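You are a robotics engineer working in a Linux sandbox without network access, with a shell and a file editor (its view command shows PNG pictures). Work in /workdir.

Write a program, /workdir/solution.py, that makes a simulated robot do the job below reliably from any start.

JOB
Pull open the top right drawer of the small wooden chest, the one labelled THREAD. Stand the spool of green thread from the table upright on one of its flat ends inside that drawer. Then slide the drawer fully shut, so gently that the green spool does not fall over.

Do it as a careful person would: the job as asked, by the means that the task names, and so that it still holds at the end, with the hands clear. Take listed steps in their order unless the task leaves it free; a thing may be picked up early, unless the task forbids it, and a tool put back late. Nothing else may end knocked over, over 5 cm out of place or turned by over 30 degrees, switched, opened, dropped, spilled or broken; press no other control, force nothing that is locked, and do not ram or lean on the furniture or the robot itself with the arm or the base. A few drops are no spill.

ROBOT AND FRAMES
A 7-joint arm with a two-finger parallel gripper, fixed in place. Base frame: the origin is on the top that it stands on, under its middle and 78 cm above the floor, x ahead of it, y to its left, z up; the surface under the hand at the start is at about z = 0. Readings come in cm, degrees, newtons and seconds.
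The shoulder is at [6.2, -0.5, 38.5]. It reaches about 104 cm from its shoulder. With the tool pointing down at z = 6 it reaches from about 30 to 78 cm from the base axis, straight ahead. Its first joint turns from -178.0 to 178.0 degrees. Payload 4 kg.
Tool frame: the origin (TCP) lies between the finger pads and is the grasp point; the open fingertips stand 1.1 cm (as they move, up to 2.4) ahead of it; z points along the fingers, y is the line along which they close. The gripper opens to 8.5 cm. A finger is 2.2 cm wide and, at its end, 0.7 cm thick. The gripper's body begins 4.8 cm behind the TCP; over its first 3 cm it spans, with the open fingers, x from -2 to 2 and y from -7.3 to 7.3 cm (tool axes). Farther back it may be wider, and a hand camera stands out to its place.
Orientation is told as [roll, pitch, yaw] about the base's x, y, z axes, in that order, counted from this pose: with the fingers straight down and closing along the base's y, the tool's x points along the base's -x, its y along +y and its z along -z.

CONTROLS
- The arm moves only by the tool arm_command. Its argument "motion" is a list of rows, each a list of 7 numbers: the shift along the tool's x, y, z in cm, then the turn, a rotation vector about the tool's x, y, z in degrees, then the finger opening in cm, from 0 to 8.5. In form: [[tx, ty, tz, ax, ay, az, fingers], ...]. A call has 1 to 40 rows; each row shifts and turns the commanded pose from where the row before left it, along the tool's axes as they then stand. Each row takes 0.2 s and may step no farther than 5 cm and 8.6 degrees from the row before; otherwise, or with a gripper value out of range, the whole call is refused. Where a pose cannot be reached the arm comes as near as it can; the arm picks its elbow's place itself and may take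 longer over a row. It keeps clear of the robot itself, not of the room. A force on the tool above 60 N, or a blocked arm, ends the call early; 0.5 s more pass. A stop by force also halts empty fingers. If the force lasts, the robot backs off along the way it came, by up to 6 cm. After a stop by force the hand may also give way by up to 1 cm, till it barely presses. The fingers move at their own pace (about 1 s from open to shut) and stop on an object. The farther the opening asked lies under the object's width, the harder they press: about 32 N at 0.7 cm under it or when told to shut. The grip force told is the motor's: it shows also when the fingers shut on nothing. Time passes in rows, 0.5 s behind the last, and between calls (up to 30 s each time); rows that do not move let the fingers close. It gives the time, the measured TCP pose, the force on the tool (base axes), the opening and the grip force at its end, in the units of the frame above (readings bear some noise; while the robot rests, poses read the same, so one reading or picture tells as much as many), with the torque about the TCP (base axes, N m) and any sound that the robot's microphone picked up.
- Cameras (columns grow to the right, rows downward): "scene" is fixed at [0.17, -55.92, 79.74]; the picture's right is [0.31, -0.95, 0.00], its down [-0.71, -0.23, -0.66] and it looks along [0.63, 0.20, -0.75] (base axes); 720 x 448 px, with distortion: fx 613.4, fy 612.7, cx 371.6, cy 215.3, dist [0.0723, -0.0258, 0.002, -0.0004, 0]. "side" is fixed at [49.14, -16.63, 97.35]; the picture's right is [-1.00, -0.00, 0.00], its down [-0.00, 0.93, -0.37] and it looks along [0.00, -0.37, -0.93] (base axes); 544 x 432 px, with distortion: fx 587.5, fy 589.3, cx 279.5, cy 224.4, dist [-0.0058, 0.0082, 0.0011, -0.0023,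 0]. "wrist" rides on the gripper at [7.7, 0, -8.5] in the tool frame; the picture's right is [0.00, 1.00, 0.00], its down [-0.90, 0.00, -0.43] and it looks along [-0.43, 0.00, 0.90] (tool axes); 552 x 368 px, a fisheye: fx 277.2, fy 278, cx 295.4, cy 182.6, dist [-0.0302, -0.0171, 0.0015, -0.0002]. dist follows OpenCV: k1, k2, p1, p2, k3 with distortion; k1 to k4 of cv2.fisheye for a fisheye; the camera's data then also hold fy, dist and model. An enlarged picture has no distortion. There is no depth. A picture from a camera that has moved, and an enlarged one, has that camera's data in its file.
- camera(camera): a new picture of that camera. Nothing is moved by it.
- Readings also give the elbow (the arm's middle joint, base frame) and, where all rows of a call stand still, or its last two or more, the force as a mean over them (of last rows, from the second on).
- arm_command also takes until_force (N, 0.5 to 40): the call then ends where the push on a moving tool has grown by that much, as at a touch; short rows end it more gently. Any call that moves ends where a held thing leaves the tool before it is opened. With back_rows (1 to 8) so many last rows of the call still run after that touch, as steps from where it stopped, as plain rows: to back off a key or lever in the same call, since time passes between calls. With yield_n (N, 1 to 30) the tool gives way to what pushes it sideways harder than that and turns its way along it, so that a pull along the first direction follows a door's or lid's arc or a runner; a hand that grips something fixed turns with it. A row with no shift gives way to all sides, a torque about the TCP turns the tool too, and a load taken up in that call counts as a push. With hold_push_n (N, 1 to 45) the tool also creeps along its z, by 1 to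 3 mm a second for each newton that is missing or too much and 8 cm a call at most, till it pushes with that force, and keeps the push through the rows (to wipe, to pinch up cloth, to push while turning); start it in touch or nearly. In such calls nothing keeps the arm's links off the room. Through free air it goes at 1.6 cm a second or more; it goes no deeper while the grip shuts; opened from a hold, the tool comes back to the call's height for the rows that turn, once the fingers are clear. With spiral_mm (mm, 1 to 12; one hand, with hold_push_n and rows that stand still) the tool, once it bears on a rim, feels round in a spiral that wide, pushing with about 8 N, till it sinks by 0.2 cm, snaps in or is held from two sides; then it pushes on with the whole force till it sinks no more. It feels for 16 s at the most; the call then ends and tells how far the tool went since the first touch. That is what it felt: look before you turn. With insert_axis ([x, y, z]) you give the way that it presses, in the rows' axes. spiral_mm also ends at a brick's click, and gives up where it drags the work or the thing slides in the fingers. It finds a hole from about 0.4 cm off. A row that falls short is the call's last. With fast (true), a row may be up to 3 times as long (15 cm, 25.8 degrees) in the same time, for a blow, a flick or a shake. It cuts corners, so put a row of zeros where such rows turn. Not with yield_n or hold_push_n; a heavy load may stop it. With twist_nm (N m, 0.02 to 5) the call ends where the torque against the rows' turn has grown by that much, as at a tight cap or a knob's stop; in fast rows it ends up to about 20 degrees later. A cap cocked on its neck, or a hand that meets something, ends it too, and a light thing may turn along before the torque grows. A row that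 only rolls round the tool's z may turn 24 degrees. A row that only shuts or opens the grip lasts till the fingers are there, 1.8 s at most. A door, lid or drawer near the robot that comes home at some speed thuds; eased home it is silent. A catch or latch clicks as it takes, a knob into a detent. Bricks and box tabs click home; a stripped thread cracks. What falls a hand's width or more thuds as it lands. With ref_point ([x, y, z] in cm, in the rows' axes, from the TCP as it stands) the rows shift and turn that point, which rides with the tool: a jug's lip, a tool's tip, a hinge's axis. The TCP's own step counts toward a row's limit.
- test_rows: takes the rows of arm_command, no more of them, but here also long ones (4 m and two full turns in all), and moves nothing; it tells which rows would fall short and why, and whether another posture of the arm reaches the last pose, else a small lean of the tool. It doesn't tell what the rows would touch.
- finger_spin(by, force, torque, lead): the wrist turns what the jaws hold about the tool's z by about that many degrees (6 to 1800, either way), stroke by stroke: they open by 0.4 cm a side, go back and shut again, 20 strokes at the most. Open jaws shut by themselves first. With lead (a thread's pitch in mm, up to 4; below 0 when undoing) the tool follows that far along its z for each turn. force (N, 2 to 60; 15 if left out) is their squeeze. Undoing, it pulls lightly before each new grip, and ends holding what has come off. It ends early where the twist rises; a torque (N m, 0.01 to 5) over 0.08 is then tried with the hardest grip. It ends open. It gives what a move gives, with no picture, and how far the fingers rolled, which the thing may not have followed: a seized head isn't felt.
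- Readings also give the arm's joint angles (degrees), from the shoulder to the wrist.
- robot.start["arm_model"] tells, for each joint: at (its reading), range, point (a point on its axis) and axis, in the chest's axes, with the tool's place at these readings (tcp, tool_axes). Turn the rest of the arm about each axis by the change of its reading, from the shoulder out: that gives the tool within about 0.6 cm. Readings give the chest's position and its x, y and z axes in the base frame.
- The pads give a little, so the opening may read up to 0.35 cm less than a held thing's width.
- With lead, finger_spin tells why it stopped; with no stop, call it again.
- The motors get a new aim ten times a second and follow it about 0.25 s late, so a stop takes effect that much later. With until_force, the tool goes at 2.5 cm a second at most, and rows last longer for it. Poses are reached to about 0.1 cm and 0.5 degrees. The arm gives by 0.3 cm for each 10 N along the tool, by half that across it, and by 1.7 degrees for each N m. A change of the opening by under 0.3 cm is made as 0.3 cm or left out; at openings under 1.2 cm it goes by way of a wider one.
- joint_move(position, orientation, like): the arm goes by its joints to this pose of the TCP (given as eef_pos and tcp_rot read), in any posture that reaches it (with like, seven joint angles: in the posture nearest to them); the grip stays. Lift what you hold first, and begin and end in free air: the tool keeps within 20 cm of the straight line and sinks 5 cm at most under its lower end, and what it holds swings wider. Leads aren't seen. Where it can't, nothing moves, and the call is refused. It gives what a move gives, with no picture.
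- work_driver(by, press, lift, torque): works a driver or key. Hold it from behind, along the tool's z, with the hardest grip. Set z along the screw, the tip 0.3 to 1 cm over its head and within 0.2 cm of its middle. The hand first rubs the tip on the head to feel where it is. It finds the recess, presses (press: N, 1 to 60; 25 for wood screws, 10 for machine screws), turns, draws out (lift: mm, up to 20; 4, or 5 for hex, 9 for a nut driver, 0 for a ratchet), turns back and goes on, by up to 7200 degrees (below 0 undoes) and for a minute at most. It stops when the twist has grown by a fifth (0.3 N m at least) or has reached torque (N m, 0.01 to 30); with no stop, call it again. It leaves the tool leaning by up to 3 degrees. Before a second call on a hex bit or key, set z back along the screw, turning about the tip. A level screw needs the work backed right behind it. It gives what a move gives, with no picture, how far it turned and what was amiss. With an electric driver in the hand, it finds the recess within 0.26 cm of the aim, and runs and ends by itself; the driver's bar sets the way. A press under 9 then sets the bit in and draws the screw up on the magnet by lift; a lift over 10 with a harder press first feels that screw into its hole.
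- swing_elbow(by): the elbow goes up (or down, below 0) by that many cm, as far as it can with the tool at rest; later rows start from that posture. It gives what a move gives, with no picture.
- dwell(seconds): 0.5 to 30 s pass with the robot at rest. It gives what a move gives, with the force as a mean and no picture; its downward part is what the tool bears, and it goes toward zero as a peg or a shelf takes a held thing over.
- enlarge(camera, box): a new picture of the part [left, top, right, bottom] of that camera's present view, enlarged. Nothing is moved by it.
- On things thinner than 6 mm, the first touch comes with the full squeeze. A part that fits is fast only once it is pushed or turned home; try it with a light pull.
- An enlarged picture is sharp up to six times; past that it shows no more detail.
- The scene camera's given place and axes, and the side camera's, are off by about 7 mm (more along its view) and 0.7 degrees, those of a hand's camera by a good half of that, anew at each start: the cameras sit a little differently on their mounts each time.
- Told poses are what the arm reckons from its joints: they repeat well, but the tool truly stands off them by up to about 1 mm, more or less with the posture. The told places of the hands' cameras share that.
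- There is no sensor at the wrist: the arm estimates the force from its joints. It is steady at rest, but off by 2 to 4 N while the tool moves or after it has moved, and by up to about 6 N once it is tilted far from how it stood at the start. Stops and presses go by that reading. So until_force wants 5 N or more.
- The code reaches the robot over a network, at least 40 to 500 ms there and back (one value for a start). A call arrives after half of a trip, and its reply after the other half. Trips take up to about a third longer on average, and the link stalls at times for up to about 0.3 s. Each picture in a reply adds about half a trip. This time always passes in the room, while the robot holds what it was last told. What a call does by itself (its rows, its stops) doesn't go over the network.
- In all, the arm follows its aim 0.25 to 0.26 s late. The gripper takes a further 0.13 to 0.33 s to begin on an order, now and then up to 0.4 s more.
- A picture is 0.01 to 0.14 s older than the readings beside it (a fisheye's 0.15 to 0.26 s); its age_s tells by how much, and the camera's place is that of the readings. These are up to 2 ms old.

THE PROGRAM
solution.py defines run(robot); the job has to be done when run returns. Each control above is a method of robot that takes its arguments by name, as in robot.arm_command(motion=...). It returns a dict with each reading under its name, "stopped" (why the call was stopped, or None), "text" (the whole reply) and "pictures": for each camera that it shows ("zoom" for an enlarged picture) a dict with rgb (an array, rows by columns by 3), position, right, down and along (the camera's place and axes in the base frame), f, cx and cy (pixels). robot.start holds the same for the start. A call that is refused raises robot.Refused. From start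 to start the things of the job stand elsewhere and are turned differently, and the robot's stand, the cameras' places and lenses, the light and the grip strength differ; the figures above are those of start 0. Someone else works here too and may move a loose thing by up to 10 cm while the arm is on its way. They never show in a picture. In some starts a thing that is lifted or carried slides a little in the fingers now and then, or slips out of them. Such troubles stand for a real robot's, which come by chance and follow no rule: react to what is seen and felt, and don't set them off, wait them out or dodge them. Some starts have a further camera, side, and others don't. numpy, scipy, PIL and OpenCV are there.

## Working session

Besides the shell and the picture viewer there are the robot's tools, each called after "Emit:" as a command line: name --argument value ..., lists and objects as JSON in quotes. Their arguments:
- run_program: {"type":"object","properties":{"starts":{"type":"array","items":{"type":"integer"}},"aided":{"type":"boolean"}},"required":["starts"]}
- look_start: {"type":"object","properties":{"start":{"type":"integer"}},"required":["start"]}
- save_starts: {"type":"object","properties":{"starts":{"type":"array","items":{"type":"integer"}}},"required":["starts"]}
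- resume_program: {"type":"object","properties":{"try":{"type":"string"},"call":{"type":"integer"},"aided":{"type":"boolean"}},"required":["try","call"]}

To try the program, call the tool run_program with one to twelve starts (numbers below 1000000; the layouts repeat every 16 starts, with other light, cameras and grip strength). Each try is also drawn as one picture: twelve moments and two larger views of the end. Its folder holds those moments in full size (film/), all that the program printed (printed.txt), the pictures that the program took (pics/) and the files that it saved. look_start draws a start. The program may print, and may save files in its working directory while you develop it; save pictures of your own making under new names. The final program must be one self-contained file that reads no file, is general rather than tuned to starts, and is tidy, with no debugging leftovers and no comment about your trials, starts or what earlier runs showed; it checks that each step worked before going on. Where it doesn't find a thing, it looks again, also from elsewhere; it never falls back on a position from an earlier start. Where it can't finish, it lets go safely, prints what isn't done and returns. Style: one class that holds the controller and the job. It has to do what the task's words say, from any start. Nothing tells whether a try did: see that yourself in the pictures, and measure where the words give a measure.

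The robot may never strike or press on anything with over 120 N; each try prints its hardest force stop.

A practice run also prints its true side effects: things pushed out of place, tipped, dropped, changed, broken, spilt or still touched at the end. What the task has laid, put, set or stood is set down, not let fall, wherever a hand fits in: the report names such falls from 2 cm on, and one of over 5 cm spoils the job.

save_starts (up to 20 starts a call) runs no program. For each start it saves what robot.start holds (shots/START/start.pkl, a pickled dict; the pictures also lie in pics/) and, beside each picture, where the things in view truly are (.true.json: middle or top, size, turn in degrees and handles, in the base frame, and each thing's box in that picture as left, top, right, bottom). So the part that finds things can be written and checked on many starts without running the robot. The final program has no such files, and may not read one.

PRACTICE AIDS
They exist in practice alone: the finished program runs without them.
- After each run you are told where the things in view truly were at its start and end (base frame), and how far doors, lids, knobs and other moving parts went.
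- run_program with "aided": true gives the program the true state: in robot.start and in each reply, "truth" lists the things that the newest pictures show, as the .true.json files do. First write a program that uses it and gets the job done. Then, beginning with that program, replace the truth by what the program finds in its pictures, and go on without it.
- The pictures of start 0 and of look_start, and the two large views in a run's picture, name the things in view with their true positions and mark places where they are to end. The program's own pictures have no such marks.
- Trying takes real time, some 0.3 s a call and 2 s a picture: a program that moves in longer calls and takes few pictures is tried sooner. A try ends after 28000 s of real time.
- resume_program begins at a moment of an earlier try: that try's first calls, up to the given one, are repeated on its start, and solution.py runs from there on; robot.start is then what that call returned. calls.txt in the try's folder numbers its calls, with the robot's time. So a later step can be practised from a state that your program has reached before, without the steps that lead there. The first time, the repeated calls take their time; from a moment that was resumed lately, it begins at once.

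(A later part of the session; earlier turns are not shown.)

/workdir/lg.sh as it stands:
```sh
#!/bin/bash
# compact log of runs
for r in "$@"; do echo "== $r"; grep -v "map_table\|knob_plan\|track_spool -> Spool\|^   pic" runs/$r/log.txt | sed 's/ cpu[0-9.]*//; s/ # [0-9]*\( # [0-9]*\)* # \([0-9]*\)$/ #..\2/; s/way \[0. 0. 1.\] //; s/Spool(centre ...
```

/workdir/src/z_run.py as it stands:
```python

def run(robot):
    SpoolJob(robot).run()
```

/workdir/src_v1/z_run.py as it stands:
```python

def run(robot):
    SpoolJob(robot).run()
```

```bash
cd /workdir; ls; ls src; wc -l src/*; cat build.sh; cat lg2.sh
```

```text
ba.py
ba2.py
build.sh
cur.py
dev1.py
dev2.py
dev3.py
dev4.py
devhead.py
dv.py
dv2.py
empty.py
geo.py
lg.sh
lg2.sh
mont.py
pics
runs
shots
solution.py
src
src_v1
start0
summ.py
t28.py
t3.py
t4.py
t5.py
t6.py
t7.py
t_cl.py
t_coarse.py
t_feas.py
t_feas2.py
t_map.py
t_plan.py
t_sp.py
t_steep.py
view
a_head.py
b_motion.py
c_cam.py
d_chest.py
e_room.py
f_spool.py
g_plan.py
h_steps.py
z_run.py
  100 src/a_head.py
  154 src/b_motion.py
  105 src/c_cam.py
  165 src/d_chest.py
  186 src/e_room.py
  238 src/f_spool.py
  134 src/g_plan.py
  212 src/h_steps.py
    3 src/z_run.py
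 1297 total
#!/bin/bash
# usage: build.sh tailfile
cd /workdir; cat src/[a-y]_*.py ${1:-src/z_run.py} > ${2:-solution.py}
#!/bin/bash
for r in "$@"; do ./lg.sh $r | grep -v "unflip\|touch_down\|map_drawer\|find_chest\|push_home\|until_force': 6\|'step': 0.15\|pick -> True" | sed 's/, (\[0., 0., 1.\]))/ UP/; s/way \[[^]]*\] //; s/ -> / /; s/Plan//; s/measure_//' | cut -c1-120; done
```

```bash
cd /workdir; cat src/a_head.py src/b_motion.py src/c_cam.py
```

```text
"""Open the THREAD drawer, stand the green spool in it and ease the drawer shut.

Lengths are in cm and angles in degrees. Once the chest is found, all work is
done in the chest's frame: the origin lies on the table under the middle of
the THREAD label, x runs along the front towards the other drawers, y points
out of the front and z is up.
"""
from collections import namedtuple
from itertools import combinations, product
from types import SimpleNamespace

import cv2
import numpy as np
from scipy.optimize import least_squares
from scipy.spatial.transform import Rotation

UP = np.array([0.0, 0.0, 1.0])
ALONG = np.array([1.0, 0.0, 0.0])
OUT = np.array([0.0, 1.0, 0.0])
FINGERS_DOWN = np.diag([-1.0, 1.0, -1.0])
HAND_CAMERA = np.array([7.7, 0.0, -8.5])

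# Shape of the chest, with its drawers shut.
CHEST_LOW = np.array([-6.6, -15.3, 0.0])
CHEST_HIGH = np.array([32.2, -0.4, 13.8])
BEHIND_CHEST = np.array([[-200.0, -200.0, 0.0], [200.0, CHEST_LOW[1], 200.0]])
LABEL_HEIGHT = 12.07
LABELS = np.array([[12.8 * column, 0.0, LABEL_HEIGHT - 6.56 * row]
                   for column in range(3) for row in range(2)])
LABEL_SIZE = (5.0, 1.2)
LABEL_TINT = np.array([0.04, 0.0, -0.05])
KNOB = np.array([0.0, 1.75, 9.7])
KNOB_WIDTH = 1.8
DRAWER_FLOOR = 7.7
DRAWER_INNER = 5.2
DRAWER_OPEN = 10.0

# Shape of a spool. Its axis points to the end that has the hole.
SPOOL_RADIUS = 1.4
SPOOL_HALF = 2.15
THREAD_RADIUS = 1.25
THREAD_HALF = 1.85
HOLE_RADIUS = 0.33

# Where to look for the spool: in front of the drawer first, then around it.
SEARCH_SPOTS = np.array([[0.0, 8.0, 3.0], [-18.0, 10.0, 3.0], [17.0, 12.0, 3.0],
                         [0.0, 27.0, 3.0], [-22.0, 26.0, 3.0], [20.0, 32.0, 3.0]])

# Where to take pictures of a place from: heading, elevation, distance and rolls of the hand.
STATIONS = ((92, 50, 38, (0, -35, 15)), (120, 58, 33, (0,)), (75, 66, 32, (0,)))

# Gaps between the hand and other things: the least, a fair one, and all that is of use.
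SNUG, FAIR, AMPLE = 0.3, 1.2, 2.0

# Leans of the hand on a standing spool: those that fit into the drawer, and all.
DRAWER_LEANS = (20, 12, 26)
ALL_LEANS = DRAWER_LEANS + (0, -15, -30, 40, 55)

TRAVEL_HEIGHT = 19.5
UNSEEN = -50.0
CROP_SCALE = 12
CROP_HALF = 56
CIRCLE = np.array([[np.cos(a), np.sin(a)] for a in np.radians(np.arange(0, 360, 15))])

Spool = namedtuple("Spool", "centre axis")
Option = namedtuple("Option", "cost place axes opening")
Plan = namedtuple("Plan", "route axes opening room")


class Failure(Exception):
    """A step that the job needs could not be done."""


class SpoolJob:
    """The arm's controller, the picture work and the steps of the job."""

    def __init__(self, robot):
        self.robot = robot
        self.state = robot.start
        self.opening = 8.5
        self.origin = np.zeros(3)
        self.axes = np.eye(3)
        self.mount = np.zeros(6)
        self.cast = None
        self.slide = 0.0
        self.clutter = np.zeros((0, 3))
        self.contents = np.zeros((0, 3))
        self.bare = np.zeros((0, 3))
        self.held = None
        self.taken = None
        self.missed = []
        self.hole_up = True
        model = robot.start["arm_model"]
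        joints = np.array(model["point"])
        chest_axes = np.array(robot.start["chest axes"])
        self.shoulder = robot.start["chest position"] + joints[1] @ chest_axes
        self.upper_arm = np.linalg.norm(joints[3] - joints[1])
        self.forearm = np.linalg.norm(joints[5] - joints[3])
        self.hand_length = np.linalg.norm(model["tcp"] - joints[5])

    # ------------------------------------------------------------ the arm

    def pose(self, state=None):
        """The tool's measured place and axes."""
        state = state or self.state
        turn = Rotation.from_euler("xyz", state["tcp_rot"], degrees=True)
        return ((state["eef_pos"] - self.origin) @ self.axes,
                self.axes.T @ turn.as_matrix() @ FINGERS_DOWN)

    @staticmethod
    def attitude(heading, lean, roll=0.0):
        """Tool axes with the wrist leaning towards a heading, camera opposite."""
        turn = Rotation.from_euler("ZYZ", [heading, lean, -roll], degrees=True)
        return turn.as_matrix() @ FINGERS_DOWN

    @staticmethod
    def heading(axes):
        return np.degrees(np.arctan2(-axes[0, 1], axes[1, 1]))

    @staticmethod
    def wrap(angle):
        return (angle + 180.0) % 360.0 - 180.0

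    def to_shoulder(self, point):
        return (self.shoulder - self.origin) @ self.axes - point

    def bearing(self, point):
        """The heading from a point to the robot."""
        way = self.to_shoulder(point)
        return np.degrees(np.arctan2(way[1], way[0]))

    def posture(self, place, axes):
        """The arm's stretch (1 when straight) and its three wrist angles, elbow up."""
        way = -self.to_shoulder(place - self.hand_length * axes[:, 2])
        span = np.linalg.norm(way)
        side = self.unit(np.cross(UP, way))
        cosine = (self.forearm ** 2 + span ** 2 - self.upper_arm ** 2) / (2 * self.forearm * span)
        forearm = Rotation.from_rotvec(side * np.arccos(np.clip(cosine, -1, 1))).apply(way / span)
        hinge = np.cross(forearm, axes[:, 2])
        sines = [hinge @ np.cross(side, forearm), np.linalg.norm(hinge), hinge @ axes[:, 0]]
        angles = np.arctan2(sines, [hinge @ side, forearm @ axes[:, 2], -hinge @ axes[:, 1]])
        return span / (self.upper_arm + self.forearm), *np.degrees(angles)

    def strain(self, place, axes):
        """0 for an easy pose, 1 near the arm's limits or with a straight wrist, else infinite."""
        if (place - self.hand_length * axes[:, 2])[1] < CHEST_LOW[1] + 7:
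            return np.inf
        stretch, roll, bend, twist = self.posture(place, axes)
        if 0.40 < stretch < 0.955 and abs(roll) < 125 and 19 < bend < 105 and abs(twist) < 155:
            return 0.0
        if abs(roll) > 125:
            twist = self.wrap(twist + 180)
        return 1.0 if 0.40 < stretch < 0.985 and bend < 112 and abs(twist) < 165 else np.inf

    def reachable(self, place, axes):
        return self.strain(place, axes) == 0

    def path(self, start, goal, step, twist=0.0):
        """Poses from start to goal that turn the way the last joint can."""
        (p0, r0), (p1, r1) = start, goal
        b0 = self.bearing(p0)
        b1 = b0 + self.wrap(self.bearing(p1) - b0)
        h0 = b0 + twist + self.wrap(self.heading(r0) - b0 - twist)
        h1 = b1 + self.wrap(self.heading(r1) - b1)
        q0, q1 = (Rotation.from_euler("z", -h, degrees=True) * Rotation.from_matrix(r)
                  for h, r in ((h0, r0), (h1, r1)))
        rest = (q0.inv() * q1).as_rotvec()
        angle = abs(h1 - h0) + np.degrees(np.linalg.norm(rest))
        count = int(np.ceil(max(1, np.linalg.norm(p1 - p0) / step,
                                angle / min(7.5, 4.0 * step + 1.0))))
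        return [(p0 + t * (p1 - p0),
                 (Rotation.from_euler("z", h0 + t * (h1 - h0), degrees=True)
                  * q0 * Rotation.from_rotvec(t * rest)).as_matrix())
                for t in np.arange(1, count + 1) / count]

    def move(self, place, axes=None, step=3.0, **options):
        """Go straight to a pose, by step cm a row; tells whether it got there."""
        here, turn = self.pose()
        place = np.asarray(place, float)
        goal = (place, turn if axes is None else axes)
        rows = []
        for p, r in self.path((here, turn), goal, step, self.state["joint angles"][6]):
            spin = Rotation.from_matrix(turn.T @ r).as_rotvec(degrees=True)
            rows.append([*((p - here) @ turn).tolist(), *spin.tolist(), self.opening])
            here, turn = p, r
        rows += [[0.0] * 6 + [self.opening]] * 2
        for first in range(0, len(rows), 40):
            self.state = self.robot.arm_command(motion=rows[first:first + 40], **options)
            if self.state["stopped"]:
                return False
        return np.linalg.norm(self.pose()[0] - place) < 0.6

    def grip(self, opening, **options):
        """Set the fingers and return the width that they reach."""
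        self.opening = float(opening)
        rows = [[0.0] * 6 + [self.opening]] * 3
        self.state = self.robot.arm_command(motion=rows, **options)
        return self.state["gripper_width"]

    def detour(self, goal):
        """A more upright pose to pass through, if the wrist would flip on the direct way."""
        def smooth(poses):
            postures = np.array([self.posture(*pose) for pose in poses])
            return ((postures[:, 0] < 0.98) & (np.abs(postures[:, 1]) < 150)
                    & (postures[:, 2] > 13)).all()

        start, twist = self.pose(), self.state["joint angles"][6]
        direct = self.path(start, goal, 3.0, twist)
        if smooth(direct):
            return None
        for lean, share in product((15, 0, -15), (0.5, 0.75, 0.25, 1.0, 0.0)):
            place, axes = direct[round(share * (len(direct) - 1))]
            via = (place, self.attitude(self.heading(axes), lean))
            if smooth(self.path(start, via, 3.0, twist) + self.path(via, goal, 3.0)):
                return via
        return None

    def open_air(self, bearing):
        """A place well above the table, at half the arm's reach from the shoulder."""
        pivot = self.to_shoulder(np.zeros(3)) * [1, 1, 0]
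        return pivot + 52.0 * self.attitude(bearing, 90)[:, 2] + 36.0 * UP

    def unflip(self):
        """Bring a flipped wrist back to its usual posture, in the open air."""
        bearing = self.bearing(np.zeros(3))
        self.move(self.open_air(bearing), self.attitude(bearing, 30))
        x, y, _ = self.state["eef_pos"]
        like = [float(np.degrees(np.arctan2(y, x))), 25.0, 0.0, 100.0, 0.0, 25.0, 0.0]
        try:
            self.state = self.robot.joint_move(position=list(self.state["eef_pos"]), like=like,
                                               orientation=list(self.state["tcp_rot"]))
        except self.robot.Refused:
            print("The wrist stays in its other posture.")

    def travel(self, place, axes):
        """Go to a pose by way of the free air above the things; tells whether it got there."""
        here = self.pose()[0]
        level = max(TRAVEL_HEIGHT, min(here[2], place[2]))
        if here[2] < level - 0.5:
            self.move([here[0], here[1], level], step=1.5)
        if self.state["joint angles"][5] < -10 and not self.held:
            self.unflip()
        above = np.array([place[0], place[1], max(level, place[2])])
        bearing = self.bearing(self.pose()[0])
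        swing = self.wrap(self.bearing(above) - bearing)
        if abs(swing) > 50:
            self.move(self.open_air(bearing + swing / 2), self.attitude(bearing + swing / 2, 10))
        if via := self.detour((above, axes)):
            self.move(*via)
        arrived = self.move(above, axes)
        if arrived and above[2] > place[2]:
            arrived = self.move(place, axes, step=1.5)
        return arrived

    # -------------------------------------------------------- the cameras

    def make_view(self, name, picture):
        """A picture with its camera's data, balanced so that white is grey."""
        rgb = picture["rgb"].astype(np.float32)
        logs = np.log(rgb + 8.0)
        tint = logs - logs[..., 1:2]
        pale = ((rgb.min(2) > 90) & (rgb.max(2) < 250)
                & (np.abs(tint[..., 0] - tint[..., 2]) < 0.24))
        if name == "wrist" and self.cast is not None:
            rgb *= np.exp(-self.cast)
        elif pale.sum() > 300:
            rgb *= np.exp(-np.median(tint[pale], axis=0))
        return SimpleNamespace(
            name=name, rgb=rgb, data=picture, state=self.state,
            place=np.array(picture["position"], float),
            axes=np.array([picture["right"], picture["down"], picture["along"]], float))

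    def look(self, name="wrist"):
        return self.make_view(name, self.robot.camera(camera=name)["pictures"][name])

    def eye(self, view):
        """The camera's place and its axes (rows), with the mount's error taken out."""
        place, axes = view.place, view.axes
        if view.name == "wrist":
            place = place + self.mount[:3] @ axes
            axes = Rotation.from_rotvec(self.mount[3:], degrees=True).as_matrix() @ axes
        return (place - self.origin) @ self.axes, axes @ self.axes

    def project(self, view, points):
        """Pixels of points; those that the lens does not see land off the picture."""
        place, axes = self.eye(view)
        x, y, z = np.moveaxis((points - place) @ axes.T, -1, 0)
        data = view.data
        k = np.append(data.get("dist", []), np.zeros(5))
        if data.get("model") == "fisheye":
            side = np.hypot(x, y) + 1e-9
            angle = np.arctan2(side, z)
            gain = angle * np.polyval([k[3], k[2], k[1], k[0], 1.0], angle ** 2) / side
            u, v, seen = x * gain, y * gain, angle < 1.05
        else:
            x, y = x / np.maximum(z, 1e-3), y / np.maximum(z, 1e-3)
            r2 = x * x + y * y
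            gain = np.polyval([k[4], k[1], k[0], 1.0], np.minimum(r2, 2.0))
            u = x * gain + 2 * k[2] * x * y + k[3] * (r2 + 2 * x * x)
            v = y * gain + 2 * k[3] * x * y + k[2] * (r2 + 2 * y * y)
            seen = r2 < 1.5
        pixels = np.stack([data["f"] * u + data["cx"],
                           data.get("fy", data["f"]) * v + data["cy"]], -1)
        return np.where(seen[..., None], pixels, UNSEEN)

    def rays(self, view, pixels):
        """Unit directions through pixels."""
        data = view.data
        matrix = np.array([[data["f"], 0, data["cx"]],
                           [0, data.get("fy", data["f"]), data["cy"]], [0, 0, 1.0]])
        lens = cv2.fisheye if data.get("model") == "fisheye" else cv2
        flat = lens.undistortPoints(np.array(pixels, float).reshape(-1, 1, 2), matrix,
                                    np.array(data.get("dist", np.zeros(4)), float))
        ways = np.insert(flat.reshape(-1, 2), 2, 1.0, axis=1) @ self.eye(view)[1]
        return ways / np.linalg.norm(ways, axis=1, keepdims=True)

    def at_height(self, view, pixels, height):
        """Where the rays through pixels meet a level plane."""
        place, ways = self.eye(view)[0], self.rays(view, pixels)
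        return place + ways * ((height - place[2]) / np.minimum(ways[:, 2], -1e-3))[:, None]

    def sample(self, view, image, grid):
        """An image's values at a grid of points, zero where it does not show them."""
        pixels = self.project(view, grid).astype(np.float32)
        return cv2.remap(image, pixels, None, cv2.INTER_LINEAR)

    @staticmethod
    def grid(centre, across, down, us, vs):
        return (np.asarray(centre, float) + us[None, :, None] * np.asarray(across)
                + vs[:, None, None] * np.asarray(down))

    @staticmethod
    def ramp(values, low, high):
        return np.clip((values - low) / (high - low), 0.0, 1.0).astype(np.float32)

    def view_pose(self, target, heading, elevation, distance):
        """A reachable pose that shows a target in the free part of the hand's picture."""
        options = sorted(product((0, 15, -15, 30, -30, 50, -50), (0, 10, -8, 20), (0, -5, 6)),
                         key=lambda o: abs(o[0]) + 1.5 * abs(o[1]) + 2 * abs(o[2]))
        for turn, rise, farther in options:
            back = -self.attitude(heading + turn, 90 - elevation - rise)[:, 2]
            axes = self.attitude(heading + turn, 102 - elevation - rise)
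            place = target + (distance + farther) * back - axes @ HAND_CAMERA
            if place[2] > TRAVEL_HEIGHT - 2 and self.reachable(place, axes):
                return place, axes
        return None

    def survey(self, target, stations=STATIONS):
        """Pictures of a place from several sides; rolling the hand adds further angles."""
        self.opening = 8.5
        views = []
        for heading, elevation, distance, rolls in stations:
            pose = self.view_pose(target, heading, elevation, distance)
            for roll in rolls if pose else ():
                turn = Rotation.from_euler("z", roll, degrees=True).as_matrix()
                self.travel(pose[0], pose[1] @ turn)
                views.append(self.look())
        return views
```

```bash
cd /workdir; cat src/d_chest.py src/e_room.py
```

```text
    # ---------------------------------------------------------- the chest

    def set_frame(self, x, y, angle):
        self.origin = np.array([x, y, 0.0])
        self.axes = Rotation.from_euler("z", angle, degrees=True).as_matrix()

    def chest_guesses(self, views):
        """Rough frames of the chest, best first, from its outline and its colour."""
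        self.set_frame(0.0, 0.0, 0.0)
        line = np.arange(-120.0, 120.1, 1.25)
        angles = np.arange(0.0, 180.0, 4.0)
        half = (CHEST_HIGH - CHEST_LOW)[:2] / 2
        x, y = np.meshgrid(*[np.arange(-20, 21) * 1.25] * 2)
        kernels = []
        for angle in np.radians(angles):
            gap = np.maximum(np.abs(x * np.cos(angle) + y * np.sin(angle)) - half[0],
                             np.abs(y * np.cos(angle) - x * np.sin(angle)) - half[1])
            inside = self.ramp(gap, 0.6, -0.6)
            ring = self.ramp(gap, 4.6, 3.4) - inside
            kernels.append(inside / inside.sum() - ring / ring.sum())
        total = np.zeros((len(angles), len(line), len(line)), np.float32)
        for view in views:
            red, green, blue = np.moveaxis(np.log(cv2.blur(view.rgb, (3, 3)) + 4.0), -1, 0)
            hue = (red - green) / np.maximum(red - blue, 0.1)
            warmth = np.where((hue > 0.25) & (hue < 0.56), red - blue, 0.0).astype(np.float32)
            warmth = cv2.morphologyEx(warmth, cv2.MORPH_CLOSE, np.ones((9, 9)))
            layers = np.array([
                self.sample(view, np.dstack([warmth, np.ones_like(warmth)]),
                            self.grid(z * UP, ALONG, OUT, line, line))
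                for z in (1.0, 5.0, 9.0, 13.0)])
            shown = layers[..., 1] > 0.99
            column = np.where(shown, layers[..., 0], 9.0).min(0)
            scores = []
            for level in (0.38, 0.48, 0.58):
                vote = (self.ramp(column, level - 0.05, level + 0.05) - 0.5) * shown.mean(0)
                scores.append([cv2.filter2D(vote.astype(np.float32), -1, k) for k in kernels])
            total += np.maximum(np.max(scores, axis=0), 0.0) ** 2
        guesses = []
        while len(guesses) < 3 and total.max() > 0.15:
            turn, row, col = np.unravel_index(total.argmax(), total.shape)
            middle, angle = np.array([line[col], line[row], 0.0]), angles[turn]
            total[:, np.hypot(line[None] - middle[0], line[:, None] - middle[1]) < 14] = 0
            self.set_frame(0.0, 0.0, angle)
            if middle @ self.axes[:, 1] > 0:
                angle += 180.0
                self.set_frame(0.0, 0.0, angle)
            corner = middle - self.axes @ (CHEST_LOW + CHEST_HIGH) / 2
            guesses.append((corner[0], corner[1], angle))
        return guesses

    def label_map(self, view, centre, reach):
        """How well a pale label fits at offsets from a point of a drawer's front."""
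        scale = 10
        size = (int(LABEL_SIZE[0] * scale) | 1, int(LABEL_SIZE[1] * scale) | 1)
        wide = (size[0] + scale, size[1] + scale)
        pad = (wide[0] // 2, wide[1] // 2)
        us, vs = (np.arange(-int(reach * scale) - p, int(reach * scale) + p + 1) / scale
                  for p in pad)
        patch = self.sample(view, view.rgb, self.grid(centre, ALONG, UP, us, vs))
        shown = patch.max(2) > 0
        if shown.mean() < 0.5:
            return np.zeros((len(vs) - 2 * pad[1], len(us) - 2 * pad[0]), np.float32)
        red, blue = patch[..., 0] + 1.0, patch[..., 2]
        wood = np.percentile((blue / red)[shown], 30)
        pale = np.clip((blue - wood * red) / np.median(red[shown]), 0.0, 0.35) / 0.35
        pale = np.where(shown, pale, 1.0).astype(np.float32)
        inner, outer = (cv2.boxFilter(pale, -1, s, normalize=False) for s in (size, wide))
        fit = inner / np.prod(size) - (outer - inner) / (np.prod(wide) - np.prod(size))
        return cv2.GaussianBlur(fit, (0, 0), 1.0)[pad[1]:-pad[1], pad[0]:-pad[0]]

    @staticmethod
    def peak(scores):
        """The offset of a label map's top from its middle, and the top's height."""
        row, col = np.unravel_index(scores.argmax(), scores.shape)
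        if not (0 < row < len(scores) - 1 and 0 < col < scores.shape[1] - 1):
            return np.zeros(3), 0.0
        across, up = (0.5 * (a - c) / min(a - 2 * b + c, -1e-9)
                      for a, b, c in (scores[row, col - 1:col + 2], scores[row - 1:row + 2, col]))
        middle = len(scores) // 2
        return np.array([col + across - middle, 0.0, row + up - middle]) / 10, scores[row, col]

    def find_labels(self, view, reach, shift=0.0):
        """The labels that a view shows near their places, as (point, pixel) pairs."""
        found = []
        for label in LABELS:
            offset, quality = self.peak(self.label_map(view, label + shift, reach))
            if quality > 0.35:
                found.append((label, self.project(view, label + shift + offset)))
        return found

    def lock_on(self, view, guess):
        """Turn a rough frame into a good one by the pattern of the six labels."""
        options = []
        for turn in (0, -3, 3, -6, 6, -9, 9, -12, 12):
            self.set_frame(guess[0], guess[1], guess[2] + turn)
            maps = sum(cv2.GaussianBlur(self.label_map(view, label, 5.5), (0, 0), 3)
                       for label in LABELS)
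            shift, quality = self.peak(maps)
            options.append((quality, turn, shift))
        _, turn, shift = max(options, key=lambda option: option[0])
        self.set_frame(guess[0], guess[1], guess[2] + turn)
        return self.fit_chest([view], 2.0, shift) and len(self.find_labels(view, 1.0)) >= 5

    def fit_chest(self, views, reach, shift=0.0):
        """Fit the chest's frame and the hand camera's mount to the labels seen."""
        seen = [(view, *map(np.array, zip(*found))) for view in views
                if (found := self.find_labels(view, reach, shift))]
        if not any(len(points) >= 4 for _, points, _ in seen):
            return False

        def misfit(values):
            self.set_frame(*values[:3])
            self.mount = values[3:]
            return np.concatenate(
                [(self.project(view, points) - pixels).ravel() / 0.5
                 for view, points, pixels in seen] + [self.mount / 0.3])

        angle = np.degrees(np.arctan2(self.axes[1, 0], self.axes[0, 0]))
        best = least_squares(misfit, [*self.origin[:2], angle, *self.mount], loss="soft_l1")
        return np.percentile(np.abs(misfit(best.x)[:-6]), 70) < 3.0

    def balance_on_labels(self, view):
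        """Fix the hand camera's colour balance by the cream paper of the labels."""
        us, vs = np.linspace(-2.2, 2.2, 45), np.linspace(-0.4, 0.4, 9)
        faces = np.concatenate([self.grid(label, ALONG, UP, us, vs)
                                for label, _ in self.find_labels(view, 1.0)])
        logs = np.log(self.sample(view, view.data["rgb"], faces).reshape(-1, 3) + 8.0)
        paper = logs[logs[:, 2] >= np.percentile(logs[:, 2], 60)]
        self.cast = np.median(paper - paper[:, 1:2], axis=0) - LABEL_TINT

    def find_chest(self):
        """Set the chest's frame; returns the pictures of the table in front of it."""
        views = [self.make_view(*item) for item in self.robot.start["pictures"].items()]
        start = np.degrees(np.arctan2(self.state["eef_pos"][1], self.state["eef_pos"][0]))
        for swing in (0, -45, 45, 90, -90, None):
            for guess in self.chest_guesses(views):
                self.set_frame(*guess)
                pose = self.view_pose(np.array([4.0, 2.0, 7.0]), 92, 45, 38)
                if pose is None or not self.travel(*pose):
                    continue
                views.append(self.look())
                if self.lock_on(views[-1], guess):
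                    self.balance_on_labels(views[-1])
                    survey = [self.make_view("wrist", views[-1].data), *self.survey(SEARCH_SPOTS[0])]
                    if self.fit_chest(survey, 1.5) and self.fit_chest(survey, 0.8):
                        return survey
                self.mount = np.zeros(6)
            if swing is not None:
                self.set_frame(0.0, 0.0, np.clip(start + swing, -150, 150))
                self.travel(np.array([52.0, 0.0, 38.0]), self.attitude(180, 35))
                views += [self.look(), self.look("scene")]
        raise Failure("the chest was not found")

    def measure_slide(self, view, expected):
        """Set how far the drawer stands open, by its label; tells whether that was seen."""
        for guess in [expected, *sorted(range(11), key=lambda slide: abs(slide - expected))]:
            label = LABELS[0] + guess * OUT
            offset, quality = self.peak(self.label_map(view, label, 1.2))
            if quality > 0.35 and abs(offset[0]) < 0.6:
                pixel = self.project(view, label + offset)
                self.slide = max(self.at_height(view, pixel, LABEL_HEIGHT)[0, 1], 0.0)
                return True
        self.slide = expected
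        return False

    # ------------------------------------------------- room for the hand

    @staticmethod
    def fingertip(opening):
        """How far the fingertips stand ahead of the TCP."""
        return np.sqrt(5.7 ** 2 - (opening / 2 - 0.5) ** 2) - 3.2

    def hand_boxes(self, opening):
        """The hand as boxes [low corner, high corner] in the tool's frame."""
        tip, side = self.fingertip(opening), opening / 2
        finger = np.array([
            [[-1.1, side, tip - 3.8], [1.1, side + 0.85, tip]],
            [[-1.4, side, tip - 6.0], [1.4, side + 1.6, tip - 3.2]],
            [[-1.0, side, tip - 6.4], [1.0, side + 3.2, tip - 4.1]],
            [[-2.0, 0.3 + side / 3, -7.5], [2.0, side + 1.2, tip - 4.8]],
            [[-1.0, side, -9.5], [1.0, 6.2 + side / 4, tip - 6.0]]])
        body = np.array([
            [[-2.0, -3.8, -8.0], [2.0, 3.8, -4.8]],
            [[-3.8, -3.8, -32.0], [3.8, 3.8, -6.8]],
            [[-5.5, -1.9, -11.3], [-3.0, 1.9, -7.2]],
            [[3.8, -1.8, -11.8], [10.0, 1.8, -7.0]],
            [[3.8, -4.7, -16.0], [8.2, 4.7, -12.2]]])
        return np.concatenate([finger, np.sort(finger * [1, -1, 1], axis=1), body])

    @staticmethod
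    def corners(boxes):
        picks = np.array(list(product((0, 1), repeat=3)))
        return np.asarray(boxes)[:, picks, np.arange(3)]

    def drawer_boxes(self, slide):
        """The chest, its knobs and the walls of the THREAD drawer, as boxes."""
        knob = np.array([[-0.9, -KNOB[1], -0.9], [0.9, 0.55, 0.9]]) + KNOB
        drawer = np.array([
            [[-6.0, -0.6, 7.2], [6.0, 0.0, 13.1]],
            [[-5.7, -14.0, 7.2], [5.7, 0.0, DRAWER_FLOOR]],
            [[-5.7, -14.0, 7.2], [-DRAWER_INNER, 0.0, 12.6]],
            [[DRAWER_INNER, -14.0, 7.2], [5.7, 0.0, 12.6]], knob]) + slide * OUT
        others = [knob + label - LABELS[0] for label in LABELS[1:]]
        return np.array([[CHEST_LOW, CHEST_HIGH], *drawer, *others])

    @staticmethod
    def gaps(points, boxes):
        """Each point's distance from the nearest box."""
        beyond = np.maximum(boxes[:, None, 0] - points, points - boxes[:, None, 1])
        return np.linalg.norm(np.maximum(beyond, 0.0), axis=2).min(0)

    @staticmethod
    def first_hit(place, ways, boxes):
        """How far rays go before they meet one of the boxes."""
        far = np.full(len(ways), np.inf)
        for box in boxes:
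            spans = (box[:, None] - place) / np.where(np.abs(ways) < 1e-9, 1e-9, ways)
            enter, leave = spans.min(0).max(1), spans.max(0).min(1)
            far = np.where((enter < leave) & (enter > 0), np.minimum(far, enter), far)
        return far

    def open_pixels(self, view, spool=None):
        """A mask of the pixels that show neither the fingers nor the given spool."""
        mask = np.ones(view.rgb.shape[:2], np.uint8)
        solids = [] if spool is None else [self.rims(spool, SPOOL_RADIUS + 0.25, -2.4, 2.4)]
        if view.name == "wrist":
            place, axes = self.pose(view.state)
            for box in self.corners(self.hand_boxes(view.state["gripper_width"])[:11]):
                edges = np.linspace(box[:, None], box[None], 5).reshape(-1, 3)
                solids.append(place + edges @ axes.T)
            rows, cols = np.indices(mask.shape)
            off_centre = np.hypot(cols - view.data["cx"], rows - view.data["cy"])
            mask[off_centre > 0.98 * view.data["f"]] = 0
        for solid in solids:
            pixels = self.project(view, solid)
            pixels = pixels[pixels[:, 0] != UNSEEN]
            if len(pixels) > 2:
                cv2.fillConvexPoly(mask, cv2.convexHull(np.int32(pixels.round())), 0)
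        return mask

    def colour_images(self, views, table, spool):
        """Each view as brightness, two tints and a mask, matched to the first view."""
        images = []
        for view in views:
            red, green, blue = cv2.split(np.log(cv2.GaussianBlur(view.rgb, (0, 0), 1.0) + 25.0))
            mask = cv2.erode(self.open_pixels(view, spool), np.ones((5, 5)))
            images.append(np.dstack([0.12 * (red + green + blue), red - green, green - blue, mask]))
        flats = [self.sample(view, image, table) for view, image in zip(views, images)]
        for image, flat in zip(images[1:], flats[1:]):
            both = (flat[..., 3] > 0.99) & (flats[0][..., 3] > 0.99)
            if both.any():
                image[..., :3] += np.median((flats[0] - flat)[both], axis=0)[:3]
        return images

    @staticmethod
    def unlike(first, second):
        """The colour gap between two such images; -1 where one of them is masked."""
        gap = np.linalg.norm(first[..., :3] - second[..., :3], axis=-1)
        return np.where((first[..., 3] > 0.99) & (second[..., 3] > 0.99), gap, -1.0)

    def odd_pixels(self, view, image, views, images):
        """Where a view shows something else than the others do on the table and the chest."""
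        rows, cols = np.indices(image.shape[:2])[:, ::2, ::2]
        place, ways = self.eye(view)[0], self.rays(view, np.dstack([cols, rows]))
        solid = self.first_hit(place, ways, self.drawer_boxes(self.slide))
        gaps = []
        for height in (0.0, 0.65):
            far = np.minimum(solid, (height - place[2]) / np.minimum(ways[:, 2], -0.02))
            spots = (place + ways * far[:, None]).reshape(*rows.shape, 3)
            gaps.append(np.sort([self.unlike(image[::2, ::2], self.sample(*other, spots))
                                 for other in zip(views, images)], axis=0)[-2])
        return cv2.resize(np.min(gaps, axis=0).astype(np.float32), image.shape[1::-1])

    def wood_colour(self, views, table, spool):
        """The colour of the table top, as the first view shows it."""
        images = self.colour_images(views, table, spool)
        flats = np.array([self.sample(*pair, table) for pair in zip(views, images)])
        tint = flats[..., 1] + flats[..., 2]
        warm = (flats[..., 3] > 0.99) & (tint > 0.15) & (tint < 0.45) & (table[..., 1] > 2)
        return np.median(flats[warm], axis=0) if warm.any() else np.zeros(4)

    def skyline(self, views, table, spool, wood):
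        """How high things stand over each spot of the table.

        A point counts as filled if nearly all views see the same colour at it, and
        that colour is neither the spool's nor that of what lies behind it. Points
        well above the spool may hide it, so for them it is not masked out. Nothing
        floats: over a point through which the table is seen, only wood is believed.
        """
        tops = np.zeros(table.shape[:2])
        hollow = np.zeros(table.shape[:2], bool)
        for heights, masked in ((np.arange(0.0, 6.6, 0.5), spool), (np.arange(7.0, 12.1, 0.5), None)):
            images = self.colour_images(views, table, masked)
            odd = [self.odd_pixels(*pair, views, images) for pair in zip(views, images)]
            for view, image, gaps in zip(views, images, odd):
                own = (self.greenness(view.rgb) > 0.6) | (np.abs(image[..., 1:3]).max(2) < 0.15)
                gaps[own & (self.open_pixels(view, spool) == 0)] = 0.0
            for z in heights:
                layers = np.array([self.sample(*pair, table + z * UP) for pair in zip(views, images)])
                strange = np.array([self.sample(*pair, table + z * UP) > 0.055
                                    for pair in zip(views, odd)])
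                agree = np.max([((np.abs(self.unlike(layers, layer)) < 0.085) & strange).sum(0)
                                for layer in layers], axis=0)
                most = np.maximum(3, 0.75 * (layers[..., 3] > 0.99).sum(0))
                warm = (layers[..., 1] + layers[..., 2] > wood[1] + wood[2]).sum(0) >= most
                solid = np.uint8((agree >= most) & (warm | ~hollow) & (z > 1.0))
                tops[cv2.morphologyEx(solid, cv2.MORPH_OPEN, np.ones((2, 2))) > 0] = z
                hollow |= ((np.abs(self.unlike(layers, wood)) < 0.18) & ~strange).sum(0) >= most
        return tops

    def bare_spots(self, views, table, spool, wood):
        """Spots in front of the chest with plain table wood all round them."""
        images = self.colour_images(views, table, spool)
        flats = np.array([self.sample(*pair, table) for pair in zip(views, images)])
        votes = (np.abs(self.unlike(flats, wood)) < 0.14).sum(0)
        bare = np.uint8(votes >= np.maximum(2, 0.5 * (flats[..., 3] > 0.99).sum(0)))
        bare = cv2.erode(bare, cv2.getStructuringElement(cv2.MORPH_ELLIPSE, (13, 13)),
                         borderValue=0)
        return table[::4, ::4][(bare > 0)[::4, ::4] & (table[::4, ::4, 1] > 4)]

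    def map_table(self, views, spool):
        """Note the tops of the things around spool and drawer, and the bare spots there."""
        line = np.arange(-24.0, 24.1, 0.4)
        table = self.grid((spool.centre * [1, 1, 0] + 16 * OUT) / 2, ALONG, OUT, line, line)
        wood = self.wood_colour(views, table, spool)
        heights = self.skyline(views, table, spool, wood)
        tops = (table + heights[..., None] * UP)[heights > 0]
        boxes = self.drawer_boxes(self.slide)
        tops = tops[np.linalg.norm((tops - spool.centre)[:, :2], axis=1) > SPOOL_RADIUS + 0.8]
        tops = tops[self.gaps(tops, boxes[:1]) > 2.3]
        tops = tops[self.gaps(tops, boxes) > 1.3]
        if self.slide > 1.0:
            # The open drawer blurs the map around it, so the earlier map holds there.
            drawer = boxes[1:6] * [[1, 1, 0], [1, 1, 2]]
            tops = np.concatenate([tops[self.gaps(tops, drawer) > 4.5],
                                   self.clutter[self.gaps(self.clutter, drawer) <= 4.5]])
        self.clutter = tops
        self.bare = self.bare_spots(views, table, spool, wood)

    def map_drawer(self, view, spool):
        """Note the other things in the drawer: all that is not of its floor's colour."""
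        floor = self.grid(DRAWER_FLOOR * UP, ALONG, OUT, np.arange(-4.8, 4.81, 0.3),
                          np.arange(-1.5, self.slide - 1.0, 0.3))
        flat = self.sample(view, self.colour_images([view], floor, spool)[0], floor)
        shown = flat[..., 3] > 0.99
        if shown.any():
            tint = flat[..., 1:3] - np.median(flat[shown], axis=0)[1:3]
            odd = np.uint8(shown & (np.linalg.norm(tint, axis=2) > 0.17))
            odd = cv2.morphologyEx(odd, cv2.MORPH_OPEN, np.ones((3, 3)))
            self.contents = floor[odd > 0] + 2 * SPOOL_HALF * UP - self.slide * OUT
```

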